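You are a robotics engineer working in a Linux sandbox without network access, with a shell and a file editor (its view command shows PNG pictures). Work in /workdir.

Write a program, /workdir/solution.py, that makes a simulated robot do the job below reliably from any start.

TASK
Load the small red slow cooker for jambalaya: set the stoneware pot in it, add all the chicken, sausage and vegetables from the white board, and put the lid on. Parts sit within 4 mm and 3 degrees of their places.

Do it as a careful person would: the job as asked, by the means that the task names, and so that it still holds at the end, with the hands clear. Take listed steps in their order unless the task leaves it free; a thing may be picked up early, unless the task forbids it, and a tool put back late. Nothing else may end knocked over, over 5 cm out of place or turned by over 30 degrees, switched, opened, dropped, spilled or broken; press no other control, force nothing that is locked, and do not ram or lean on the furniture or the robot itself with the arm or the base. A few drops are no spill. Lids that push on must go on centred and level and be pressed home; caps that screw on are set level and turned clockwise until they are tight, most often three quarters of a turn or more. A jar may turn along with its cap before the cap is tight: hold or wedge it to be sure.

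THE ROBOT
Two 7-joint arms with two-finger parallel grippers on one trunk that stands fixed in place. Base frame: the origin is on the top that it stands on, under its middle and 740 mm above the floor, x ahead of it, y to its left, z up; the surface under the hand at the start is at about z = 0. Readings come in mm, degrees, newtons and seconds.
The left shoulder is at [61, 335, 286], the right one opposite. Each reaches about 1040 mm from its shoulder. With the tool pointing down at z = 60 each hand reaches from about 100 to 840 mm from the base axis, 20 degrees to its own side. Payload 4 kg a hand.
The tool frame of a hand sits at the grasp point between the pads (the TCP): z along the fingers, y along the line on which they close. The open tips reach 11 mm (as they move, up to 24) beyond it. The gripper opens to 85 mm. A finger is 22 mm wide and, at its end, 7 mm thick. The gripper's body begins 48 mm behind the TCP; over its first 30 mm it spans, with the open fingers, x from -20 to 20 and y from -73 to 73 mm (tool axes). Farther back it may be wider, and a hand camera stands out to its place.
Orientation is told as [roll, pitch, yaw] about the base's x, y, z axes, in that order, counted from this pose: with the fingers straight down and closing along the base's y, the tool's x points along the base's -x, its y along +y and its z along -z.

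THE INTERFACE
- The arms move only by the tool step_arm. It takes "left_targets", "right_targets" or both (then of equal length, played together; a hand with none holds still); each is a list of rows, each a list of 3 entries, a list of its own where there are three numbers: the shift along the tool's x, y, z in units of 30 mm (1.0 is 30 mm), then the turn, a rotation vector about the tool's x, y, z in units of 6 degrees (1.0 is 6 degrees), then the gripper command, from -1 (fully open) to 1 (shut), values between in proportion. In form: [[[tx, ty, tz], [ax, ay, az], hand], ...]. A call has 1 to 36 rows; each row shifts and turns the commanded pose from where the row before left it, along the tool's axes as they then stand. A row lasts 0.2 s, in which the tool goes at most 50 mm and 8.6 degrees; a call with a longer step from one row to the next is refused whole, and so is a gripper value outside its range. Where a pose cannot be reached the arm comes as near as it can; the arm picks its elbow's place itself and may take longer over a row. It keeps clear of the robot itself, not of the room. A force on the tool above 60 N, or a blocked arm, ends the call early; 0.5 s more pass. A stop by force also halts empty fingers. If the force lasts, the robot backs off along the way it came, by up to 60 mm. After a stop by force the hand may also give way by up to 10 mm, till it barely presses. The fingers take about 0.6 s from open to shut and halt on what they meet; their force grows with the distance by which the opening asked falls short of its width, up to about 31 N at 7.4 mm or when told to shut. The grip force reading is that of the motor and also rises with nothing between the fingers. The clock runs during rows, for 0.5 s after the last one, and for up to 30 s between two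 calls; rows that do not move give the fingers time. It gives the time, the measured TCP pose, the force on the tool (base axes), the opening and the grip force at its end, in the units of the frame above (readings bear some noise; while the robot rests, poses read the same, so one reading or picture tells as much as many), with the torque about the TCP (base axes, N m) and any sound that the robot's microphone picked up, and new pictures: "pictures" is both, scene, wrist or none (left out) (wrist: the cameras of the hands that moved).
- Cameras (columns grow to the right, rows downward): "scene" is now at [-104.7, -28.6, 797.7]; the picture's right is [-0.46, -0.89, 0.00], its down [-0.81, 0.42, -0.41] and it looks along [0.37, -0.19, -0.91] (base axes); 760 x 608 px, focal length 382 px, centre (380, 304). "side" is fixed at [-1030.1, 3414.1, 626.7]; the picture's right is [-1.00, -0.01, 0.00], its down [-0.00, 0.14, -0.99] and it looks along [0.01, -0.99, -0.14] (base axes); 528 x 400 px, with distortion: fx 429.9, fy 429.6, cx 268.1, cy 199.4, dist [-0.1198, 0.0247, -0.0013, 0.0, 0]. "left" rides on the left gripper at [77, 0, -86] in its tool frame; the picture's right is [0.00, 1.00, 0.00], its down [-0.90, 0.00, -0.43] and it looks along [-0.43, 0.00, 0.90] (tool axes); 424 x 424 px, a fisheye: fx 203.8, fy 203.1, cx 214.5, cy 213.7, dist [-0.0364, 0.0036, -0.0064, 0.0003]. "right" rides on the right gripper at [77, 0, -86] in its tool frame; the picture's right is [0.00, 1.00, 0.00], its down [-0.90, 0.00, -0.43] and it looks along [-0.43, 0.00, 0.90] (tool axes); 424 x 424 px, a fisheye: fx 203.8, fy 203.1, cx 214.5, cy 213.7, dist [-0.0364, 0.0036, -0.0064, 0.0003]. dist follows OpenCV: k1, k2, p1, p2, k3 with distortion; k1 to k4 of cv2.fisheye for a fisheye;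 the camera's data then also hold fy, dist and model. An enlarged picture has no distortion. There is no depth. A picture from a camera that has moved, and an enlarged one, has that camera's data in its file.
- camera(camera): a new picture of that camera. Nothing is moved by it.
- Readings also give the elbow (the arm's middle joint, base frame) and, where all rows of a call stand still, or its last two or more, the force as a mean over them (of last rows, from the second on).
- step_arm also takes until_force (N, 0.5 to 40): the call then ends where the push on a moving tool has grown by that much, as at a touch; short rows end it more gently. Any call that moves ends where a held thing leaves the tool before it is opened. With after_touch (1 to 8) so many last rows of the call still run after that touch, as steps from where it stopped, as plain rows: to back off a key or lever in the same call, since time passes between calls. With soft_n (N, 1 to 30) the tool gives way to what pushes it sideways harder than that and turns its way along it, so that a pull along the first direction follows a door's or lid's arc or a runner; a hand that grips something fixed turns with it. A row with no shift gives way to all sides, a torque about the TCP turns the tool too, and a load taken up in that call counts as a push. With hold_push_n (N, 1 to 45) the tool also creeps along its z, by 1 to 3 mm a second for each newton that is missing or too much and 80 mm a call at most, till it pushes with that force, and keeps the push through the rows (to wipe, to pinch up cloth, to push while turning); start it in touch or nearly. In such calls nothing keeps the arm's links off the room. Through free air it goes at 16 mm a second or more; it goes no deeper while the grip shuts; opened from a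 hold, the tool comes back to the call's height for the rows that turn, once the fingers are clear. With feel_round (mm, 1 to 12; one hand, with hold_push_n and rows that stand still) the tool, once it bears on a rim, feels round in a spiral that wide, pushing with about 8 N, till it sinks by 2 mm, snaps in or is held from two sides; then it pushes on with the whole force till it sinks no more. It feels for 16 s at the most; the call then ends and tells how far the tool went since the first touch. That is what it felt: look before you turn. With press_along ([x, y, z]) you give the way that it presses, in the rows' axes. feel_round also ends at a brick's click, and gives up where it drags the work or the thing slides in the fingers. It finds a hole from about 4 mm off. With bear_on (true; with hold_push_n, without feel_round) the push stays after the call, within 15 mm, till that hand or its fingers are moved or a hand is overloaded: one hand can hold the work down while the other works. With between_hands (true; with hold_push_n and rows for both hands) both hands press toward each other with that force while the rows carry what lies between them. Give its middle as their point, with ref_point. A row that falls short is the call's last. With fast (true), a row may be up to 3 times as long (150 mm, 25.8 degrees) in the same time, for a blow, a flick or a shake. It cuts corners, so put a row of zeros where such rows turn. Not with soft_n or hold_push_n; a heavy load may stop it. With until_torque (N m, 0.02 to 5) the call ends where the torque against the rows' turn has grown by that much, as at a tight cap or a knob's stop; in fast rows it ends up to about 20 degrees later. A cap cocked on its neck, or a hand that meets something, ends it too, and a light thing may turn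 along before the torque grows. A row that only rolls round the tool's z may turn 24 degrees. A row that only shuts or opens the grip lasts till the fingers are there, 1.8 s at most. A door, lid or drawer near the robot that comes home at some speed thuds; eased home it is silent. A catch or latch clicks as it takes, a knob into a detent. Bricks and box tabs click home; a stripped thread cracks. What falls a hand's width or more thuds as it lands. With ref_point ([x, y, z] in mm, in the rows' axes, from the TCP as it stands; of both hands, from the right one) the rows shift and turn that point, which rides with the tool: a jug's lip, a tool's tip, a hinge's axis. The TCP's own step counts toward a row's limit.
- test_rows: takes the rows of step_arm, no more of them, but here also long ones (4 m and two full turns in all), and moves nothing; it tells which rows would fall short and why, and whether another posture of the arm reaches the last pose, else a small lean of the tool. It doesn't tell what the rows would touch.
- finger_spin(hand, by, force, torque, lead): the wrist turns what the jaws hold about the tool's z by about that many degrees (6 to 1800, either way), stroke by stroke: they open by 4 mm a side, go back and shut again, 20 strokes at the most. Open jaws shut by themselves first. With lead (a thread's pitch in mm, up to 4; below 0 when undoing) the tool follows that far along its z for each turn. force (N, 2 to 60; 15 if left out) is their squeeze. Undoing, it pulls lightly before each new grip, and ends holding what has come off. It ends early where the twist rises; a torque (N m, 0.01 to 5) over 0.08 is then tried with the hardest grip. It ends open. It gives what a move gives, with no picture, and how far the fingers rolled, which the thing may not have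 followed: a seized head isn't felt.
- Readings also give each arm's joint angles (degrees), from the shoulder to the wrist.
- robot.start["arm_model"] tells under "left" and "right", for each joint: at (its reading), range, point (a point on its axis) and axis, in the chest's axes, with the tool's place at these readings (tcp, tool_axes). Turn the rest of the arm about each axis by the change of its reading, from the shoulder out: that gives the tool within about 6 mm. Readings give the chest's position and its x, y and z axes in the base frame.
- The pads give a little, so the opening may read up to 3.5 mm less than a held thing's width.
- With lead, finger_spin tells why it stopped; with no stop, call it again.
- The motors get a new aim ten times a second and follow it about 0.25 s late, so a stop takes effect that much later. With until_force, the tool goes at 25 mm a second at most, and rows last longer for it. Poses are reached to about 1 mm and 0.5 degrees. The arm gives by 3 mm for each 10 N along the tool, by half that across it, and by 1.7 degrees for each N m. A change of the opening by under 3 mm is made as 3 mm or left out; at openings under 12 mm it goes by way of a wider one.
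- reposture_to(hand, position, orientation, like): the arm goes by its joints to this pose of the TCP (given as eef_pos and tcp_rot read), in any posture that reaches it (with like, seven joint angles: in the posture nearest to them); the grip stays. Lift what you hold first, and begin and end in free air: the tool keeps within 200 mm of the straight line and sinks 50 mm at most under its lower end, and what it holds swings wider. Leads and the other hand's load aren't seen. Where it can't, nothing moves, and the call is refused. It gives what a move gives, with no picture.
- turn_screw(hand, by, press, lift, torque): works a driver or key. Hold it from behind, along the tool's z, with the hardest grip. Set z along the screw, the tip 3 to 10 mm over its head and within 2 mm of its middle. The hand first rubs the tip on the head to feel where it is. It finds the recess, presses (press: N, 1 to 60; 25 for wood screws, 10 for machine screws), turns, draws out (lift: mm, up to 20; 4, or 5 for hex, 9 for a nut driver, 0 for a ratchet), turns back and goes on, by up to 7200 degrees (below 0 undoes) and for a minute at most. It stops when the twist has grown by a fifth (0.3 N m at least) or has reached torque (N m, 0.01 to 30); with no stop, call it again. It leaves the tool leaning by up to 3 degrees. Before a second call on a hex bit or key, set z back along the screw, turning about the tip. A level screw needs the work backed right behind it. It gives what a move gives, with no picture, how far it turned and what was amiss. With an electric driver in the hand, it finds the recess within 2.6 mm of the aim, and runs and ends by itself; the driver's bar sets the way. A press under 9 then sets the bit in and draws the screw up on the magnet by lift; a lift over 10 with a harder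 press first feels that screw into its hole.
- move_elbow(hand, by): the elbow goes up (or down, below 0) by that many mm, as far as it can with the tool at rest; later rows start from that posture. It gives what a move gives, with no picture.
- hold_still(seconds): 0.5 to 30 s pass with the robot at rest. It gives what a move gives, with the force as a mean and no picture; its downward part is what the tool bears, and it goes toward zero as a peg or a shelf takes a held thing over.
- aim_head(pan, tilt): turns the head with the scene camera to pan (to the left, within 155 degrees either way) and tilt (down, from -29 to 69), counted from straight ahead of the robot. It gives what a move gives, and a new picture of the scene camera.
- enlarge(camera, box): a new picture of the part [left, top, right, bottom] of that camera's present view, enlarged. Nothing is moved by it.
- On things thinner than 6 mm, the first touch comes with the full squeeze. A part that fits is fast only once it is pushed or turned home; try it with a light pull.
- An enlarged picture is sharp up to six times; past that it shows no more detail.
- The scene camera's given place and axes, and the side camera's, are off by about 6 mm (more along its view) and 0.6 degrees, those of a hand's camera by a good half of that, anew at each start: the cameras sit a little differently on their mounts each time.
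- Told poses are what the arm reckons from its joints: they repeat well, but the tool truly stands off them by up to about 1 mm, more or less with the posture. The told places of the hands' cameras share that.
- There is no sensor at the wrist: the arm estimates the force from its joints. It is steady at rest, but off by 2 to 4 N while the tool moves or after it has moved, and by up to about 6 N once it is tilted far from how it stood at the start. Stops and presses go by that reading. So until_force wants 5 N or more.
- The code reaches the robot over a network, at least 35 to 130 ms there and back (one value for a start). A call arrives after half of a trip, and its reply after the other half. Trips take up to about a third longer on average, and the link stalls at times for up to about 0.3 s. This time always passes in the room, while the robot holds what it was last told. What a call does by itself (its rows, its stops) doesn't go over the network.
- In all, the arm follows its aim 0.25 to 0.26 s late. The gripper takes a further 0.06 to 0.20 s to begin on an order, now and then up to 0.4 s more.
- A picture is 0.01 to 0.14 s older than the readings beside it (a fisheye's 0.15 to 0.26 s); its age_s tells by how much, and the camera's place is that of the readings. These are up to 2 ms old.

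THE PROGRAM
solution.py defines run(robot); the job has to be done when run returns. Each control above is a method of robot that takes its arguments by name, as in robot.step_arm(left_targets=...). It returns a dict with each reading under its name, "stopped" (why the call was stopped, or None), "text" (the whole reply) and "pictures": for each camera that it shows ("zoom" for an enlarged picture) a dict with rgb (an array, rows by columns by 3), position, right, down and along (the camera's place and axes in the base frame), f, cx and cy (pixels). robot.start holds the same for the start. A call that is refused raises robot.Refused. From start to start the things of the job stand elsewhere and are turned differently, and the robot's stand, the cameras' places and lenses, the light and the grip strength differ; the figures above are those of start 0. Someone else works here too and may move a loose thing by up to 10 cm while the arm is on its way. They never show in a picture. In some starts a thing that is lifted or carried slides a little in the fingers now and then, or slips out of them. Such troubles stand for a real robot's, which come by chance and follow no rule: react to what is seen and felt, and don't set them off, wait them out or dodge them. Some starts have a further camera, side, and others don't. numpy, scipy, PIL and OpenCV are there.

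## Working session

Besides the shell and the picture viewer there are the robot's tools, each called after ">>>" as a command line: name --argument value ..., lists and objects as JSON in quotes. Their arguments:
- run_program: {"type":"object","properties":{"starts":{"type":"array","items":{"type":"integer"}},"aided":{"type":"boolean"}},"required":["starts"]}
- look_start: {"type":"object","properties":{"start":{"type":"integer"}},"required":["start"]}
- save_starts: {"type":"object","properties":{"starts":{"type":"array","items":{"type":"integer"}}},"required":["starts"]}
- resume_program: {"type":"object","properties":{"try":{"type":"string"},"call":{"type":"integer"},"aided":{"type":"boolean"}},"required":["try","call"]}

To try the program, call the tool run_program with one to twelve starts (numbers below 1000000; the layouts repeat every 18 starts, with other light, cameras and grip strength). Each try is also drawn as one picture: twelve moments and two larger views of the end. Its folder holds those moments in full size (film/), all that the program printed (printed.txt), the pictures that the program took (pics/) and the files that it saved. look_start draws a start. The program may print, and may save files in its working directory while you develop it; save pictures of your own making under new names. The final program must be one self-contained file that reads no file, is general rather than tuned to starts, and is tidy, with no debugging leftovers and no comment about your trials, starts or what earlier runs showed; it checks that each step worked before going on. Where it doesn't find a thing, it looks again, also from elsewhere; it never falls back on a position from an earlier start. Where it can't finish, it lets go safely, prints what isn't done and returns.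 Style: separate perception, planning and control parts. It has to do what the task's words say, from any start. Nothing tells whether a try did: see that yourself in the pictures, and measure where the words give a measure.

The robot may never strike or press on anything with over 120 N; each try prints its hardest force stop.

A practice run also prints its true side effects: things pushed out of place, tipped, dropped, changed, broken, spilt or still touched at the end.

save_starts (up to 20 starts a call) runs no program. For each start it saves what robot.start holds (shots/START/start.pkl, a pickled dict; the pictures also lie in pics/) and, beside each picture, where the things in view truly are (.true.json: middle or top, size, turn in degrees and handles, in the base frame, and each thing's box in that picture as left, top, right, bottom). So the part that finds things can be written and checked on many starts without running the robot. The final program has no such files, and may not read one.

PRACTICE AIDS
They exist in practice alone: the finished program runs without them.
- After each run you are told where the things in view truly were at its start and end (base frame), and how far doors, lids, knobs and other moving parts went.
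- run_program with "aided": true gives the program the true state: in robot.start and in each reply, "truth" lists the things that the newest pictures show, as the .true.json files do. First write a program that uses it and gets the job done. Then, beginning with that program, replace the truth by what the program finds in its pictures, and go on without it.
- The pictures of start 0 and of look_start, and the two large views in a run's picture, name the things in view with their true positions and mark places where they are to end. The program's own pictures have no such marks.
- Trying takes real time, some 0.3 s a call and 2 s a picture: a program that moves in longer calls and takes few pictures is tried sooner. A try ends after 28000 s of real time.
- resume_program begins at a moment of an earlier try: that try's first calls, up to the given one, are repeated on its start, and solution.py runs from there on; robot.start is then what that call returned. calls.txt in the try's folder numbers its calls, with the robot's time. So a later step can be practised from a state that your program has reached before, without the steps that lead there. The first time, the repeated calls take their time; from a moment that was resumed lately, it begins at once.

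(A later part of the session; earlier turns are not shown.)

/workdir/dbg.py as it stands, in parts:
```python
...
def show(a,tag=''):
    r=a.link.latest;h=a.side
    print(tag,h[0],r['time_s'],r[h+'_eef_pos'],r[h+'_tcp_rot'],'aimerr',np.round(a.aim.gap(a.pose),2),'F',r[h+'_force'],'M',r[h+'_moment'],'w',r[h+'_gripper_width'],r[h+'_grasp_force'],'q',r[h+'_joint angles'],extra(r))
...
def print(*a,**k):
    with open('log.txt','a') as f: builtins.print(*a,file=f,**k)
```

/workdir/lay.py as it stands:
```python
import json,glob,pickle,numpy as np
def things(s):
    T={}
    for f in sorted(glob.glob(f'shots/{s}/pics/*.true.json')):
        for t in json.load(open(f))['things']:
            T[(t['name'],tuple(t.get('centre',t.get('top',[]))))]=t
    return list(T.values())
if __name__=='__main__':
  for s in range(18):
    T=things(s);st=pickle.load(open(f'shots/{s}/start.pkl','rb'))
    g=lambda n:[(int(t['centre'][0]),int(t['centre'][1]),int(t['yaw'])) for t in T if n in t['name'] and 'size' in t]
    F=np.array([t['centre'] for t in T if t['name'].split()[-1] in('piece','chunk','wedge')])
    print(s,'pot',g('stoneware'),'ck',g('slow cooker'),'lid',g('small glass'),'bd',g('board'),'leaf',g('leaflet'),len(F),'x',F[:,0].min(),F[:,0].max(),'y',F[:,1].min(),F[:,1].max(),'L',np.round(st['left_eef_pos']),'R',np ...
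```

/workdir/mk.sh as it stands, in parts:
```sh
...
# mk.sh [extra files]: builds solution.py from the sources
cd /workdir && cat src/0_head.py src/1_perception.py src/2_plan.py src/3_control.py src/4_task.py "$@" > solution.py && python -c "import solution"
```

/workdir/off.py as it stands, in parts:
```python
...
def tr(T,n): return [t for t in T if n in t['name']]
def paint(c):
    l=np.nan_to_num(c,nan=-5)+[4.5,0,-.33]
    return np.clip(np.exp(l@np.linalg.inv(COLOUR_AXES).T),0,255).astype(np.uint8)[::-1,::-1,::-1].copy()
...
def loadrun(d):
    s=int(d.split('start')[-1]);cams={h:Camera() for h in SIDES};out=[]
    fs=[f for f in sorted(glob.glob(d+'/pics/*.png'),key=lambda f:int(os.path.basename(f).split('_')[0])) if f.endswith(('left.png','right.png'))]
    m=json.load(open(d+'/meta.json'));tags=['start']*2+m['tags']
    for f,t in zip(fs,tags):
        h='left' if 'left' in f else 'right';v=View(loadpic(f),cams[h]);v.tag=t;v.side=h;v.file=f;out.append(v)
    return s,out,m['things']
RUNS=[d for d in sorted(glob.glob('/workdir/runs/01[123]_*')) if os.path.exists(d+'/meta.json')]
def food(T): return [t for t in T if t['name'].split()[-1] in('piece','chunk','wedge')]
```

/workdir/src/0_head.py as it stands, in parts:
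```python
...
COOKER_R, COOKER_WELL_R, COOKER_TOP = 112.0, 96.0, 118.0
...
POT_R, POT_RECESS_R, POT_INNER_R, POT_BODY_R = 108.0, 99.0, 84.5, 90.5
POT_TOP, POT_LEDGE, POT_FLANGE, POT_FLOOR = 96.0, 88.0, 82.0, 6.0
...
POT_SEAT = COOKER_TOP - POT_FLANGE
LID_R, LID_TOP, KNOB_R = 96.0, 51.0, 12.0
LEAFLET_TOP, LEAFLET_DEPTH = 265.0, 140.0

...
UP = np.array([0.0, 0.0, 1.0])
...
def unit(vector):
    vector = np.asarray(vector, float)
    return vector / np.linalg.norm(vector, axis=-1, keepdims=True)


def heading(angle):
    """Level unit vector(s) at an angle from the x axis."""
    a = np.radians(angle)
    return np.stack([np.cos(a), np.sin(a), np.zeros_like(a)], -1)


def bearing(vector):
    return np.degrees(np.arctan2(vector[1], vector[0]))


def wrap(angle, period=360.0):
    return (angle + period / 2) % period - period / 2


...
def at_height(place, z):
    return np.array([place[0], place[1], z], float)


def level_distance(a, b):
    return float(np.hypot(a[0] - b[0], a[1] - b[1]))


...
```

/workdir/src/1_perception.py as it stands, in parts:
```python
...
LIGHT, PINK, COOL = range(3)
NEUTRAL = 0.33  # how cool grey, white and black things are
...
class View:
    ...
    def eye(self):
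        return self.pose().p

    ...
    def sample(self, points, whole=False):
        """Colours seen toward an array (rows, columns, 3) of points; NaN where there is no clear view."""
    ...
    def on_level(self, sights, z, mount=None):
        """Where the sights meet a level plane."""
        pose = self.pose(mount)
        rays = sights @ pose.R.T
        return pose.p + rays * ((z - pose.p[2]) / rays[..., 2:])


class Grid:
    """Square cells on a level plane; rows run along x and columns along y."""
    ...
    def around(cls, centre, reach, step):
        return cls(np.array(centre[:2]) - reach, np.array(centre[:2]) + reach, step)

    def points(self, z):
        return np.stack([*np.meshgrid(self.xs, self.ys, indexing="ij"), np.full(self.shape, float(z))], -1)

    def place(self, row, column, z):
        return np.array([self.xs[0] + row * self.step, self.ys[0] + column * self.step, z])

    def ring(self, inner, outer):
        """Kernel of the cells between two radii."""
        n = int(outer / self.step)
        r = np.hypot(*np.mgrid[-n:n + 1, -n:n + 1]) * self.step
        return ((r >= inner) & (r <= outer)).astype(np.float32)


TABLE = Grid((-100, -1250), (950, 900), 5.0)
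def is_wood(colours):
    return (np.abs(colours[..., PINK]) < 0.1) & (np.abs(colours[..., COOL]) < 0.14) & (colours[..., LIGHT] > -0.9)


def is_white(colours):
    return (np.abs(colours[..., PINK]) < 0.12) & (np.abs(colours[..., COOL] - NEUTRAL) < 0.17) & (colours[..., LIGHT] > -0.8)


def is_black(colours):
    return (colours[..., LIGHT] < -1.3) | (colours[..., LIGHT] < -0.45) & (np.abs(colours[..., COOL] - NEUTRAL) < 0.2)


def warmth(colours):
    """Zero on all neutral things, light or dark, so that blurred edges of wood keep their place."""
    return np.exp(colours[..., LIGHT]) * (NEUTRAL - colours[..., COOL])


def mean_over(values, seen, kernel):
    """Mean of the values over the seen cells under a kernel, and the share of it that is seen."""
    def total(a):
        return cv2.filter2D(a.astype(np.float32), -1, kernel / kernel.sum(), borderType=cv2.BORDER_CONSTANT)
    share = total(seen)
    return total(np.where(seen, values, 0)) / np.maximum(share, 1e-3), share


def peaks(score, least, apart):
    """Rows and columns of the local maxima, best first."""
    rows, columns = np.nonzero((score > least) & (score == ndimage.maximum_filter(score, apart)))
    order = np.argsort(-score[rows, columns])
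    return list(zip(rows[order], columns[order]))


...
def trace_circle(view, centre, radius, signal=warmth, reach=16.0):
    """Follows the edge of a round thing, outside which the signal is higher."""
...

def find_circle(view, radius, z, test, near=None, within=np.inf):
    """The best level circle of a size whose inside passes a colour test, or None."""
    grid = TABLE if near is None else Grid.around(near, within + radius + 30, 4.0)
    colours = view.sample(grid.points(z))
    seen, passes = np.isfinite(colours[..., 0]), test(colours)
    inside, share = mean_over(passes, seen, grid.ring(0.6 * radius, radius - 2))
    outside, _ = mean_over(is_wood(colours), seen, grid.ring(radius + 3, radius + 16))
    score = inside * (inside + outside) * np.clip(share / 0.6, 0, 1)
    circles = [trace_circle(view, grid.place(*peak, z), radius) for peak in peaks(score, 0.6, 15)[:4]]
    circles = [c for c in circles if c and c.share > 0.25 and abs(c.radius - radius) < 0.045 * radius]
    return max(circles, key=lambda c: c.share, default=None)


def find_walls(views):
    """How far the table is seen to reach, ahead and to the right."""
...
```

View /workdir/v/a.png

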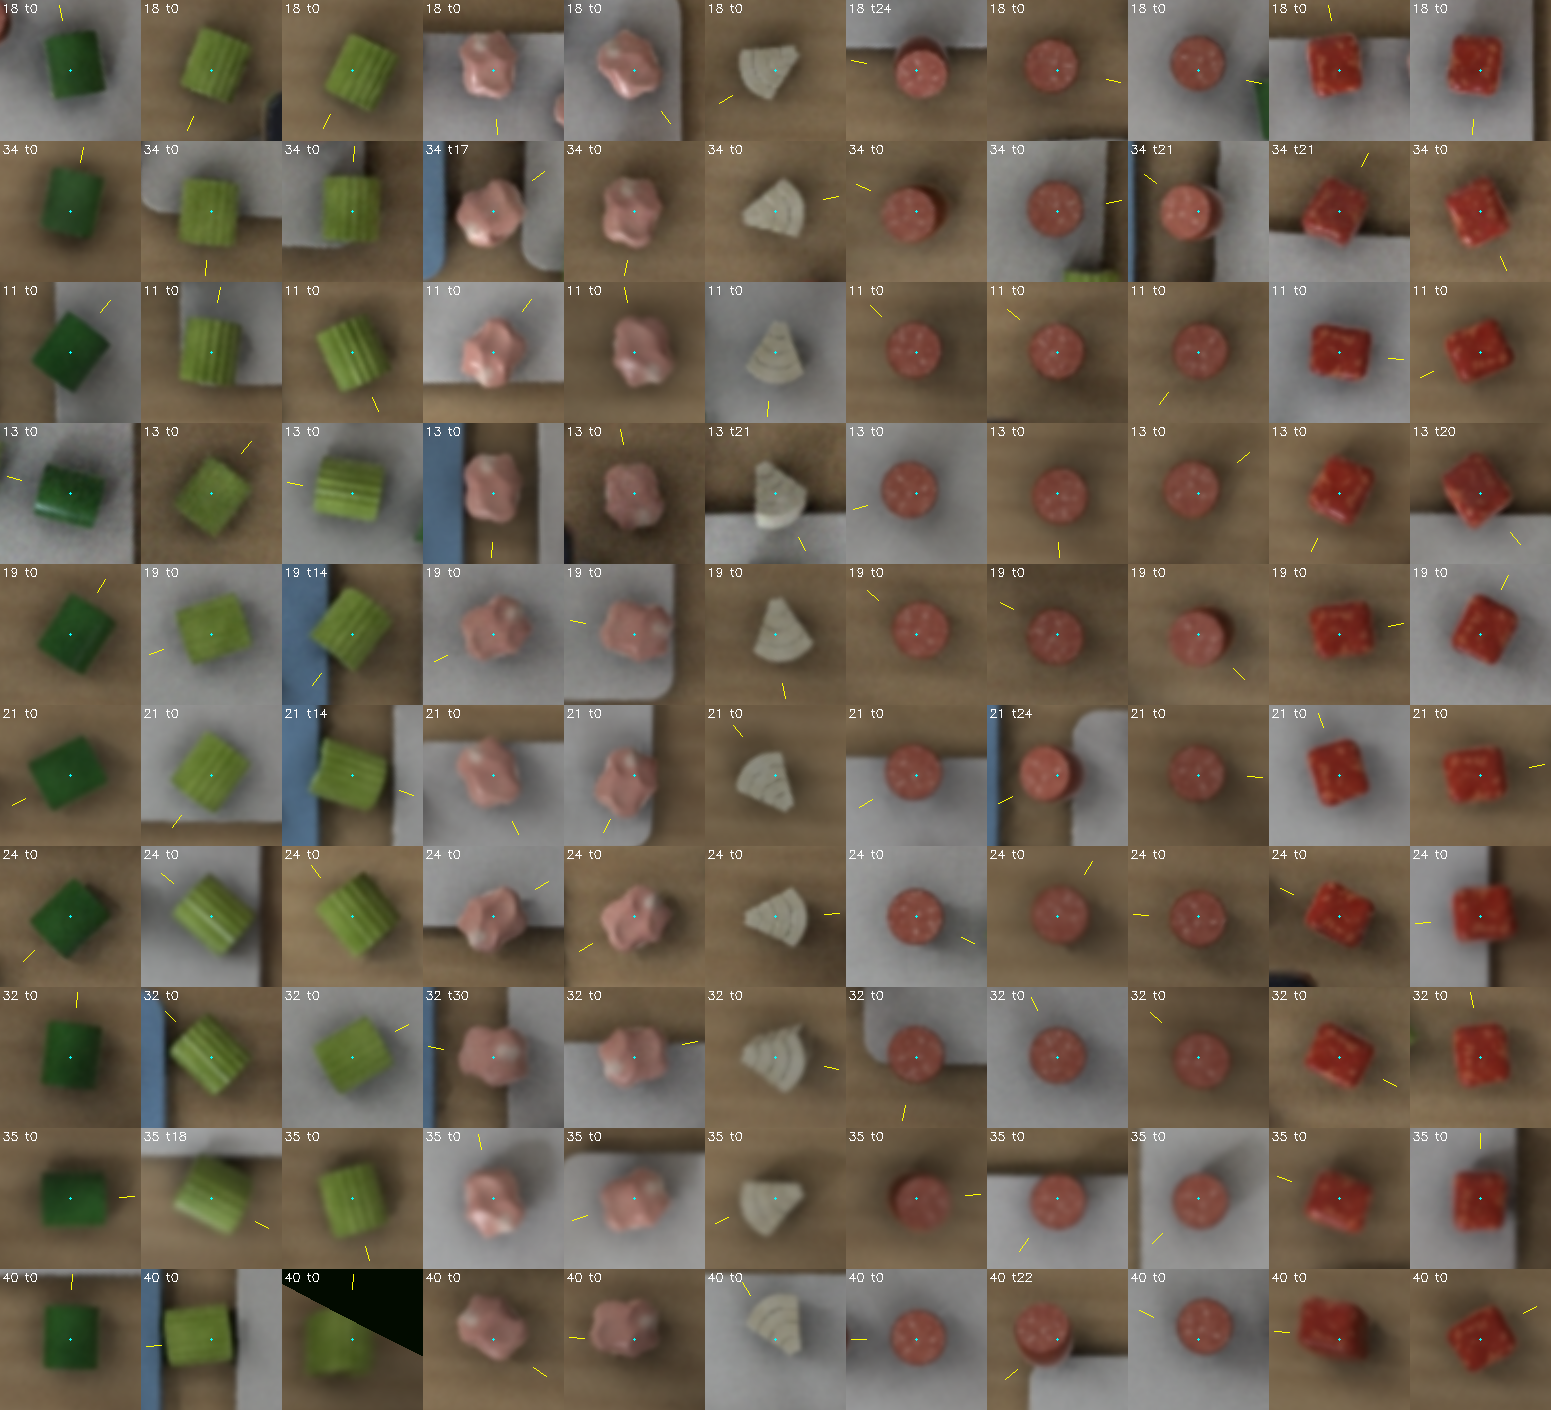

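```bash
cd /workdir && cat > t1.py <<'E'
from off import *
g=lambda a:cv2.applyColorMap(np.clip(np.nan_to_num(a)*255,0,255).astype(np.uint8)[::-1,::-1].copy(),cv2.COLORMAP_TURBO)
cols=[]
for d in RUNS:
    s,V,T=loadrun(d);c=np.array(tr(T,'onion')[0]['centre'])
    v=min([v for v in V if v.tag=='survey'],key=lambda v:np.linalg.norm(v.eye-c))
    a=v.sample(Grid.around(c,110,1.4).points(15))
    col=[paint(a),g(a[...,COOL]/.6+.25),g(a[...,PINK]/.4+.5),g(a[...,LIGHT]/2+.4)]
    c=np.array(tr(T,'small glass')[0]['centre']);v=[v for v in V if v.tag=='lid'][0]
    a=v.sample(Grid.around(c,110,1.4).points(5));col+=[paint(a),g(a[...,COOL]/.6+.25)]
    k=tr(T,'slow cooker')[0]
    for v in [v for v in V if v.tag=='handle']:
        c=v.eye;a=v.sample(Grid.around(c,55,.7).points(75));col+=[paint(a)]
    cols.append(np.vstack(col+[col[0]*0]*(8-len(col))))
cv2.imwrite('v/a.png',np.hstack(cols))
E
python t1.py
```

```text
(no output)
```

View /workdir/v/a.png

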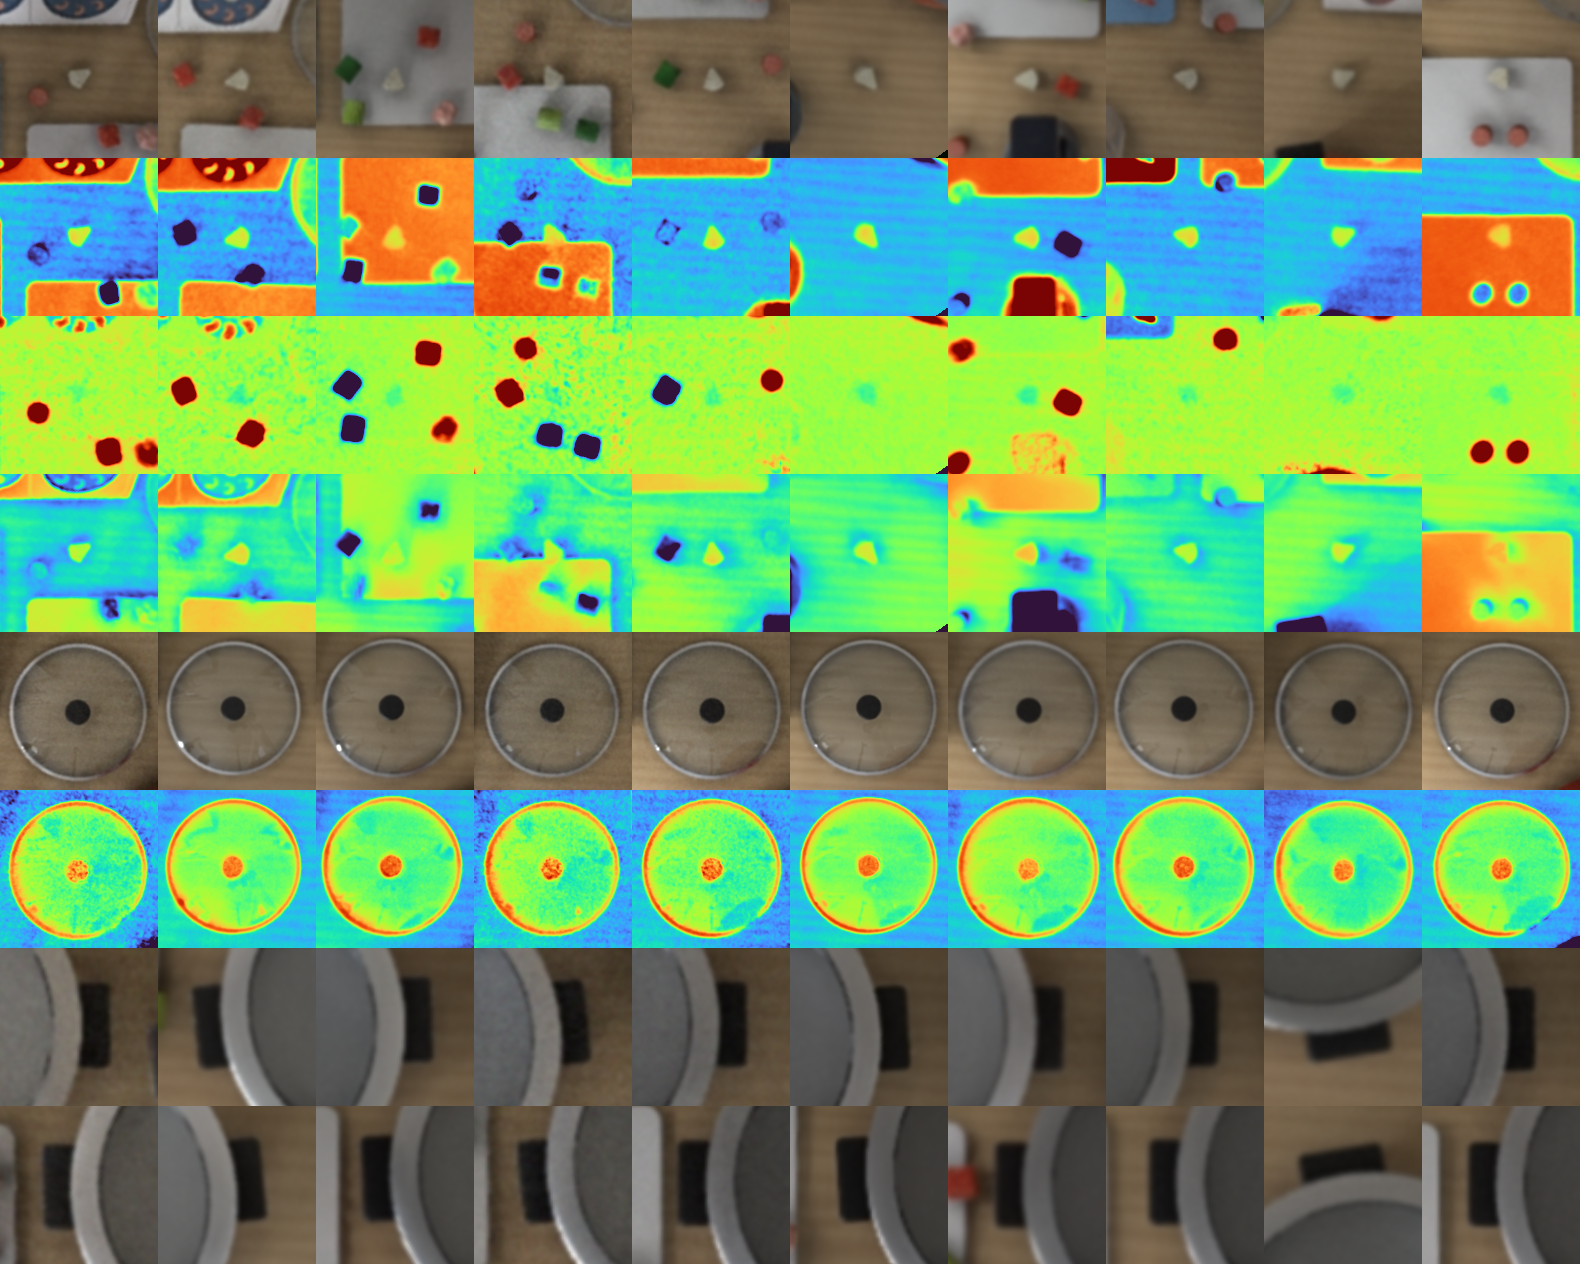

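```bash
cd /workdir && cat > t1.py <<'E'
from off import *
rows=[]
for d in RUNS[:2]+RUNS[-2:]:
    s,V,T=loadrun(d);k=tr(T,'slow cooker')[0];kc=at_height(k['centre'],0)+8*heading(k['yaw']-90)
    row=[]
    for az in (0,90,180,270):
        o=heading(k['yaw']+az);t=np.cross(UP,o)
        ss,zz=np.meshgrid(np.arange(-70,70,.7),np.arange(130,-10,-.7))
        P=kc+o*126+ss[...,None]*t+zz[...,None]*UP
        ok=[v for v in V if np.isfinite(v.sample(P)).mean()>.9]
        v=max(ok,key=lambda v:unit(v.eye-kc-60*UP)@o/np.linalg.norm(v.eye-kc)**.5)
        row.append(paint(v.sample(P))[::-1,::-1])
        ss,rr=np.meshgrid(np.arange(-70,70,.7),np.arange(80,220,.7))
        P=kc+o*rr[...,None]+ss[...,None]*t+60*UP
        ok=[v for v in V if np.isfinite(v.sample(P)).mean()>.9]
        v=min(ok,key=lambda v:level_distance(v.eye,kc+o*130))
        row.append(paint(v.sample(P))[::-1,::-1])
    rows.append(np.hstack(row))
im=np.vstack(rows);cv2.imwrite('v/a.png',(255*(im/255)**.7).astype(np.uint8))
E
python t1.py
```

```text
(no output)
```

View /workdir/v/a.png

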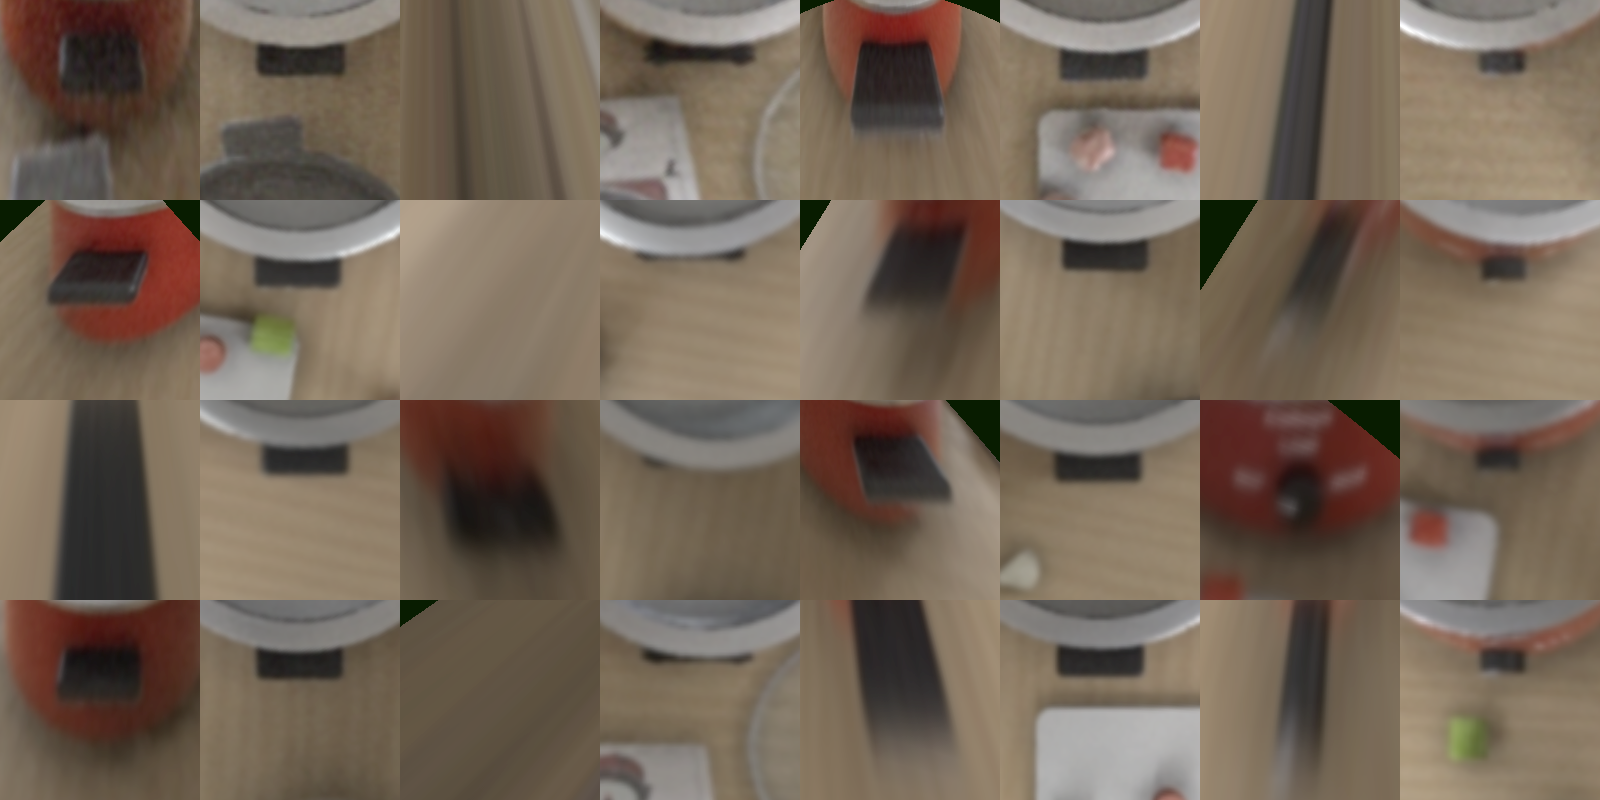

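```bash
cd /workdir && python - <<'E'
s=open('src/1_perception.py').read()
s=s.replace('''def mean_over''','''def brightness(colours):
    return np.exp(colours[..., LIGHT])


def backdrop(colours):
    """Higher on wood and on white things than on black ones, even where those shine."""
    return warmth(colours) / NEUTRAL + 0.6 * brightness(colours)


def mean_over''',1)
s=s.replace('''def warmth''','''def is_glass(colours):
    return (np.abs(colours[..., PINK]) < 0.1) & (np.abs(colours[..., COOL] - 0.16) < 0.12) & (colours[..., LIGHT] > -0.9)


def is_blue(colours):
    return (colours[..., COOL] > 0.52) & (colours[..., PINK] < -0.06) & (colours[..., LIGHT] > -1)


def warmth''',1)
s=s.replace("def find_circle(view, radius, z, test, near=None, within=np.inf):","def find_circle(view, radius, z, test, signal=warmth, near=None, within=140.0):")
s=s.replace("trace_circle(view, grid.place(*peak, z), radius) for","trace_circle(view, grid.place(*peak, z), radius, signal) for")
s+='''

def calibrate(camera, circles, radius):
    """Finds how the camera sits on its mount from its views of one circle; gives the middle and the misfit."""
    z = circles[0].centre[2]

    def misfits(x):
        return [np.linalg.norm(c.view.on_level(c.sights, z, x[:6])[:, :2] - x[6:], axis=1) - radius for c in circles]

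    def residuals(x):
        return np.concatenate([m * np.sqrt(2 / len(m)) / 0.6 for m in misfits(x)] + [x[:3] / 3.0, x[3:6] / 0.35])

    x = optimize.least_squares(residuals, np.r_[camera.mount, circles[0].centre[:2]]).x
    camera.mount = x[:6]
    return at_height(x[6:], 0), max(np.sqrt(np.mean(m ** 2)) for m in misfits(x))


def rough_yaw(views, centre, radius, z, width, rim):
    """Direction of a pair of black tabs, which look black from wherever the rim (radius, z) leaves them in sight."""
    angles = np.arange(0, 360, 2.0)
    points = at_height(centre, z) + radius * heading(angles)
    black, seen = np.zeros(len(angles)), np.zeros(len(angles))
    for view in views:
        colours = view.sample(points[None])[0]
        passing = points + (view.eye - points) * (rim[1] - z) / (view.eye[2] - z)
        clear = np.isfinite(colours[:, 0]) & (np.linalg.norm((passing - centre)[:, :2], axis=1) > rim[0] + 3)
        weight = clear / np.sum((view.eye - points) ** 2, 1) ** 2
        black += weight * ((colours[:, LIGHT] < -1) | (colours[:, LIGHT] < 0.1) & (colours[:, COOL] > 0.17))
        seen += weight
    share = np.where(seen > 0, black / np.maximum(seen, 1e-30), 0.4)
    steps = round(np.degrees(width / radius) / 2)
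    score = ndimage.uniform_filter1d(share, steps, mode="wrap")
    score -= 0.3 * (np.roll(score, steps) + np.roll(score, -steps))
    return angles[(score + np.roll(score, len(angles) // 2)).argmax()]


def trace_tab(view, centre, yaw, radii, z, width):
    """Direction of a black tab from the middle of its vessel, by its two sides; None if they don't show."""
    out, across = heading(yaw), heading(yaw + 90)
    offsets = np.arange(-width / 2 - 24, width / 2 + 24, 0.25)
    points = at_height(centre, z) + np.linspace(*radii, 12)[:, None, None] * out + offsets[:, None] * across
    rises = ndimage.gaussian_filter1d(backdrop(view.sample(points)).mean(0), 5, order=1, mode="nearest")
    if not np.isfinite(rises).all():
        return None
    first, second = np.meshgrid(np.arange(len(offsets)), np.arange(len(offsets)), indexing="ij")
    fits = np.abs(offsets[second] - offsets[first] - width) < 5
    strength = np.where(fits, np.sqrt(np.maximum(-rises[first], 0) * np.maximum(rises[second], 0)), 0)
    if strength.max() < 0.006:
        return None
    sides = offsets[list(np.unravel_index(strength.argmax(), strength.shape))]
    return yaw + np.degrees(np.arctan2(sides.mean(), np.mean(radii)))


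def find_leaflets(views, back_wall):
    """Front edges (right end, left end) of the leaflets that stand before the back wall."""
    maps = np.array([view.sample(TABLE.points(0)) for view in views])
    seen = np.isfinite(maps[..., 0]).sum(0)
    wood = is_wood(maps).any(0)
    evidence = is_white(maps).sum(0) / np.maximum(seen, 1) * ~wood
    x, y = np.mgrid[-20:21, -56:57] * TABLE.step
    scores, yaws = [], np.arange(-20, 21, 2.0)
    for yaw in yaws:
        behind, aside = (x * d[0] + y * d[1] for d in (heading(yaw), heading(yaw + 90)))
        face, front = (0 < behind) & (behind < 20), (-20 < behind) & (behind < 0)
        span, beyond = np.abs(aside) < LEAFLET_WIDTH / 2, np.abs(np.abs(aside) - LEAFLET_WIDTH / 2 - 15) < 15
        scores.append(mean_over(evidence, seen > 0, face * span * 1.0)[0] * mean_over(wood, seen > 0, front * span * 1.0)[0]
                      - 0.1 * mean_over(evidence, seen > 0, face * beyond * 1.0)[0])
    scores = np.array(scores) * (np.abs(TABLE.xs - back_wall + 200) < 110)[:, None]
    edges = []
    for row, column in peaks(scores.max(0), 0.3, 81):
        half = LEAFLET_WIDTH / 2 * heading(yaws[scores[:, row, column].argmax()] + 90)
        edges.append((TABLE.place(row, column, 0) - half, TABLE.place(row, column, 0) + half))
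    return edges


def find_lid(view, z, near=None):
    """The glass lid's rim, if it lies at this height with its black knob in the middle; or None."""
    rim = find_circle(view, LID_R, z + LID_RIM, is_glass, near=near)
    if rim is None:
        return None
    knob = view.sample(Grid.around(rim.centre, 5, 2.5).points(z + LID_TOP - 5))
    return rim if is_black(knob).mean() > 0.6 else None


@dataclass
class Piece:
    """A piece of food as seen in one view, with its outline as offsets from its middle."""
    kind: str
    centre: np.ndarray
    outline: np.ndarray
    view: View


# Pink and cool of each kind of food.
FOOD_TINTS = {"chicken": (0.22, 0.10), "sausage": (0.37, -0.06), "onion": (-0.03, 0.20),
              "pepper": (-0.82, 0.03), "celery": (-0.55, -0.27), "tomato": (0.70, -0.35)}


def food_masks(colours, step):
    """Cells of red, of green and of pale food. Pale food lies between the wood and the board around it."""
    light, pink, cool = np.moveaxis(colours, -1, 0)
    seen, plain = np.isfinite(light), np.abs(pink + 0.015) < 0.075
    window = np.ones((2 * int(45 / step) + 1,) * 2, np.float32)
    level, share = mean_over(cool, seen & plain & (np.abs(cool) < 0.12), window)
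    wood = np.where(share > 0.04, level, 0)
    level, share = mean_over(cool - wood, seen & plain & (np.abs(cool - wood - NEUTRAL) < 0.09) & (light > -0.5), window)
    board = np.where(share > 0.15, level, NEUTRAL + 0.03)
    pale = plain & (cool - wood > 0.105) & (cool - wood < board - 0.05) & (light > -0.6)
    return (pink > 0.115) & (light > -1.7), (pink < -0.25) & (cool < 0.3) & (light > -1.7), pale


def find_pieces(view, grid, z):
    """The pieces of food whose middles lie about at this height; what lies on the blue tray is not meant."""
    colours = view.sample(grid.points(z))
    smooth = cv2.GaussianBlur(colours, (0, 0), 1.2 / grid.step)
    blue = mean_over(is_blue(smooth), np.isfinite(smooth[..., 0]), grid.ring(24, 34))[0]
    cut_off = ndimage.binary_dilation(np.isnan(smooth[..., 0]), border_value=True, iterations=2)
    pieces = []
    for number, mask in enumerate(food_masks(smooth, grid.step)):
        mask = cv2.morphologyEx(mask.astype(np.uint8), cv2.MORPH_OPEN, grid.ring(0, 5.5).astype(np.uint8))
        depth = cv2.distanceTransform(mask, cv2.DIST_L2, 5) * grid.step
        labels = ndimage.label(mask)[0]
        for label, box in enumerate(ndimage.find_objects(labels), 1):
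            cells = np.argwhere(labels[box] == label) + [box[0].start, box[1].start]
            area = len(cells) * grid.step ** 2
            if not 260 < area < (1300 if number == 2 else 3200) or cut_off[tuple(cells.T)].any():
                continue
            for part in split_blob(cells, depth[tuple(cells.T)], grid.step):
                middle = part.mean(0)
                offsets = (part - middle) * grid.step
                if np.linalg.norm(offsets, axis=1).max() > 32 or blue[tuple(middle.round().astype(int))] > 0.55:
                    continue
                tint = np.median(smooth[tuple(part[np.linalg.norm(offsets, axis=1) < 10].T)], 0)[1:]
                kind = min(FOOD_TINTS, key=lambda k: np.linalg.norm(tint - FOOD_TINTS[k]))
                outline = cv2.convexHull(offsets.astype(np.float32))[:, 0]
                pieces.append(Piece(kind, grid.place(*middle, z), outline, view))
    return pieces


def split_blob(cells, depths, step):
    """Shares a blob's cells among the pieces that touch in it."""
    seeds, free = [], depths > 7
    while free.any():
        seeds.append(cells[free][depths[free].argmax()])
        free &= np.linalg.norm(cells - seeds[-1], axis=1) * step > 23
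    if not seeds:
        return []
    nearest = np.linalg.norm(cells[:, None] - np.array(seeds), axis=2).argmin(1)
    return [cells[nearest == i] for i in range(len(seeds))]
'''
open('src/1_perception.py','w').write(s)
s=open('src/0_head.py').read()
s=s.replace("LID_R, LID_TOP, KNOB_R = 96.0, 51.0, 12.0","LID_R, LID_RIM, LID_TOP, KNOB_R = 96.0, 5.0, 51.0, 14.0")
s=s.replace("LEAFLET_TOP, LEAFLET_DEPTH = 265.0, 140.0","LEAFLET_WIDTH, LEAFLET_TOP, LEAFLET_DEPTH = 420.0, 265.0, 140.0")
open('src/0_head.py','w').write(s)
E
cat > t1.py <<'E'
from off import *
np.set_printoptions(precision=1)
for d in RUNS:
    s,V,T=loadrun(d);k=tr(T,'slow cooker')[0];kc=at_height(k['centre'],0)+8*heading(k['yaw']-90)
    p=tr(T,'stoneware')[0];l=tr(T,'small glass')[0]
    S=[v for v in V if v.tag in('start','survey')]
    C=[find_circle(v,COOKER_R,COOKER_TOP,is_white,near=kc) for v in V if v.tag in('handle','cooker')]
    cam=C[0].view.camera
    c,mis=calibrate(cam,C,COOKER_R)
    print(s,'mount',cam.mount,'ck',(c-kc)[:2],round(mis,2),'r',np.array([trace_circle(x.view,at_height(c,118),112).radius for x in C]),'share',np.array([x.share for x in C]).round(2))
    ry=rough_yaw(S,c,127,72,58,(COOKER_R,COOKER_TOP))
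    ys=[trace_tab(v,c,ry+(180 if (v.eye-c)@heading(ry)<0 else 0),(119,129),75,58) for v in V if v.tag=='handle']
    v=[v for v in V if v.tag=='pot'][0];pc=find_circle(v,POT_R,POT_TOP,is_black,backdrop)
    py=rough_yaw([v],pc.centre,118,POT_TOP,50,(POT_R,POT_TOP));pys=[trace_tab(v,pc.centre,py+a,(113,123),POT_TOP,50) for a in(0,180)]
    f=lambda ys,y:np.array([np.nan if a is None else wrap(a-y,180) for a in ys])
    v=[v for v in V if v.tag=='lid'][0];lc=find_lid(v,0);kn=trace_circle(v,at_height(lc.centre,48),KNOB_R,brightness,6)
    print('    ckyaw',f([ry]+ys,k['yaw']),'pot',(pc.centre-p['centre'])[:2],round(pc.radius,1),round(pc.share,2),f([py]+pys,p['yaw']),'lid',(lc.centre-l['centre'])[:2],round(lc.radius,1),round(lc.share,2),(kn.centre-l['centre'])[:2],round(kn.radius,1))
    t=time.time();W=find_walls(S);E=find_leaflets(S,W[0]);t=time.time()-t
    print('    walls',np.array(W),'leaf',[((a+b)[:2]/2,round(bearing(b-a)-180)) for a,b in E],[(t['centre'][0]-96,t['centre'][1],t['yaw']) for t in tr(T,'leaflet')],'lid in survey',[np.round(level_distance(x.centre,l['centre'])) for x in [find_lid(v,0) for v in S] if x],round(t,1))
E
python t1.py | sed 's/np.float64//g;s/array//g'
```

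```text
18 mount [ 2.2 -0.1  1.9  0.1 -0.1 -0. ] ck [-0.8  0.3] 1.32 r [112.4 112.5 112.1 112. ] share [0.8 0.5 0.7 0.7]
    ckyaw [-2.   0.2  0.2] pot [-0.2 -0.5] 105.6 0.84 [2.  0.5 0.7] lid [-0.5 -0.1] 95.4 0.97 [-0.2 -0.2] 14.5
    walls [ 695. -645.] leaf [(([495., 285.]), -90), (([ 470., -415.]), -86)] [(465.0, -405.0, -86.0), (496.0, 285.0, -90.0)] lid in survey [(1.0), (1.0), (3.0), (4.0), (3.0), (2.0), (2.0)] 0.8
34 mount [ 1.7  5.9 -2.3 -0.3  0.1 -0.2] ck [-1.4  0.5] 1.32 r [112.5 112.4 112.  112. ] share [0.7 0.8 0.8 0.9]
    ckyaw [ 1.  -0.3 -0.2] pot [0.  0.5] 105.4 0.73 [2.  0.3 0.2] lid [-0.6  0.5] 95.5 0.99 [-0.9  0.2] 14.3
    walls [ 750. -550.] leaf [(([545., 390.]), -90), (([635., 900.]), -70), (([ 550., -280.]), -90)] [(546.0, 385.0, -90.0), (548.0, -276.0, -90.0)] lid in survey [(3.0), (8.0), (3.0), (1.0), (2.0)] 0.8
11 mount [ 1.9  0.8  5.6  0.1  0.3 -0. ] ck [1.  1.2] 1.29 r [112.7 112.1 111.9 111.9] share [0.6 0.6 0.8 0.8]
    ckyaw [0.  0.4 0.2] pot [1.4 0.4] 105.3 0.82 [ 1.  -0.3 -0.1] lid [1.  0.9] 95.5 0.98 [1.2 1. ] 14.3
    walls [ 700. -745.] leaf [(([495., 190.]), -90), (([ 490., -495.]), -90)] [(496.0, 185.0, -90.0), (488.0, -493.0, -92.0)] lid in survey [(5.0), (2.0), (1.0), (2.0), (1.0)] 0.8
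13 mount [-0.8  3.2 -3.8 -0.1  0.2  0.3] ck [0.1 0.1] 1.22 r [112.3 112.3 112.  111.9] share [0.6 0.7 0.8 0.8]
    ckyaw [ 0.  -0.1 -0.2] pot [-0.9  0.5] 105.4 0.81 [2.  0.5 0.5] lid [ 0.2 -0.9] 95.4 0.93 [-0.  -1.1] 14.3
    walls [ 750. -745.] leaf [(([545., 185.]), -90), (([ 545., -485.]), -90)] [(546.0, 185.0, -90.0), (547.0, -478.0, -89.0)] lid in survey [(6.0), (1.0), (4.0), (5.0), (2.0)] 0.8
19 mount [-1.1 -1.3  2.5  0.1 -0.1 -0. ] ck [0.5 0.4] 1.04 r [112.4 112.2 112.  112. ] share [0.7 0.6 0.8 0.8]
    ckyaw [0.  0.1 0.1] pot [0.8 0. ] 105.5 0.66 [2.  0.4 0.2] lid [0.7 0.7] 95.5 0.98 [0.4 0.2] 14.4
    walls [ 750. -605.] leaf [(([545., 335.]), -90), (([ 540., -340.]), -90)] [(546.0, 335.0, -90.0), (538.0, -331.0, -90.0)] lid in survey [(5.0), (3.0), (3.0), (1.0), (2.0)] 1.1
21 mount [-2.4  3.   0.4 -0.1  0.1 -0.2] ck [-0.8  0.6] 1.05 r [112.2 112.5 111.9 111.9] share [0.6 0.9 0.9 0.9]
    ckyaw [ 0.  -0.4 -0.5] pot [-0.5  0.2] 105.7 0.79 [ 0.  -0.5 -0.2] lid [0.1 0.5] 95.3 1.0 [0.  0.5] 14.5
    walls [ 705. -695.] leaf [(([495., 235.]), -90), (([ 485., -465.]), -84)] [(496.0, 235.0, -90.0), (483.0, -447.0, -85.0)] lid in survey [(2.0), (1.0), (3.0), (3.0), (6.0), (1.0), (7.0)] 0.7
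24 mount [-0.1 -3.2  6.  -0.1  0.1 -0.1] ck [-0.2 -1.5] 1.1 r [112.4 112.5 112.1 112. ] share [0.6 0.8 0.8 0.9]
    ckyaw [ 0.  -0.2 -0.2] pot [-0.1 -1. ] 105.3 0.87 [1.  0.3 0.4] lid [ 1.1 -2.2] 95.6 1.0 [ 0.8 -2.4] 14.2
    walls [ 695. -695.] leaf [(([495., 230.]), -90), (([ 490., -450.]), -94)] [(496.0, 235.0, -90.0), (490.0, -452.0, -94.0)] lid in survey [(4.0), (6.0), (4.0), (2.0), (3.0), (3.0)] 0.8
32 mount [-1.9 -0.8  5.6 -0.1 -0.1  0.1] ck [-0.1  0.7] 1.1 r [112.6 112.3 111.9 111.8] share [0.6 0.6 0.8 0.8]
    ckyaw [ 0.  -0.2 -0.3] pot [0.6 1.8] 105.1 0.86 [2.  0.4 0.5] lid [0.  0.5] 95.5 1.0 [-0.2  0.3] 14.2
    walls [ 750. -695.] leaf [(([545., 235.]), -90), (([ 550., -445.]), -90)] [(546.0, -440.0, -90.0), (546.0, 235.0, -90.0)] lid in survey [(3.0), (1.0), (2.0), (1.0)] 0.7
35 mount [ 2.1  0.1  1.5 -0.2 -0.  -0. ] ck [-0.1 -0.8] 1.52 r [112.6 112.9 112.3 112.1] share [0.8 0.9 0.8 0.8]
    ckyaw [-1.   0.1  0.2] pot [-1.  -0.8] 104.9 0.75 [2.  0.1 0.2] lid [ 1.3 -2.8] 95.6 1.0 [ 1.  -2.6] 14.0
    walls [  750. -1065.] leaf [(([ 550., -120.]), -90), (([ 545., -800.]), -92), (([490., 570.]), -70)] [(543.0, -799.0, -92.0)] lid in survey [(2.0), (2.0), (2.0), (4.0), (5.0), (7.0)] 0.8
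40 mount [-0.7  1.1 -1.1  0.1 -0.1 -0. ] ck [-1.1  0. ] 0.95 r [112.4 112.3 111.9 111.9] share [0.8 0.6 0.8 0.8]
    ckyaw [0.  0.2 0.1] pot [-0.9  1.2] 105.4 0.72 [0. 0. 0.] lid [-0.5 -0.6] 95.4 0.94 [-0.5 -1.1] 14.3
    walls [ 745. -745.] leaf [(([545., 180.]), -90), (([ 545., -495.]), -90), (([485., 900.]), -110)] [(546.0, 185.0, -90.0), (546.0, -490.0, -90.0)] lid in survey [(9.0), (4.0), (7.0), (2.0), (5.0), (6.0), (3.0)] 0.8
```

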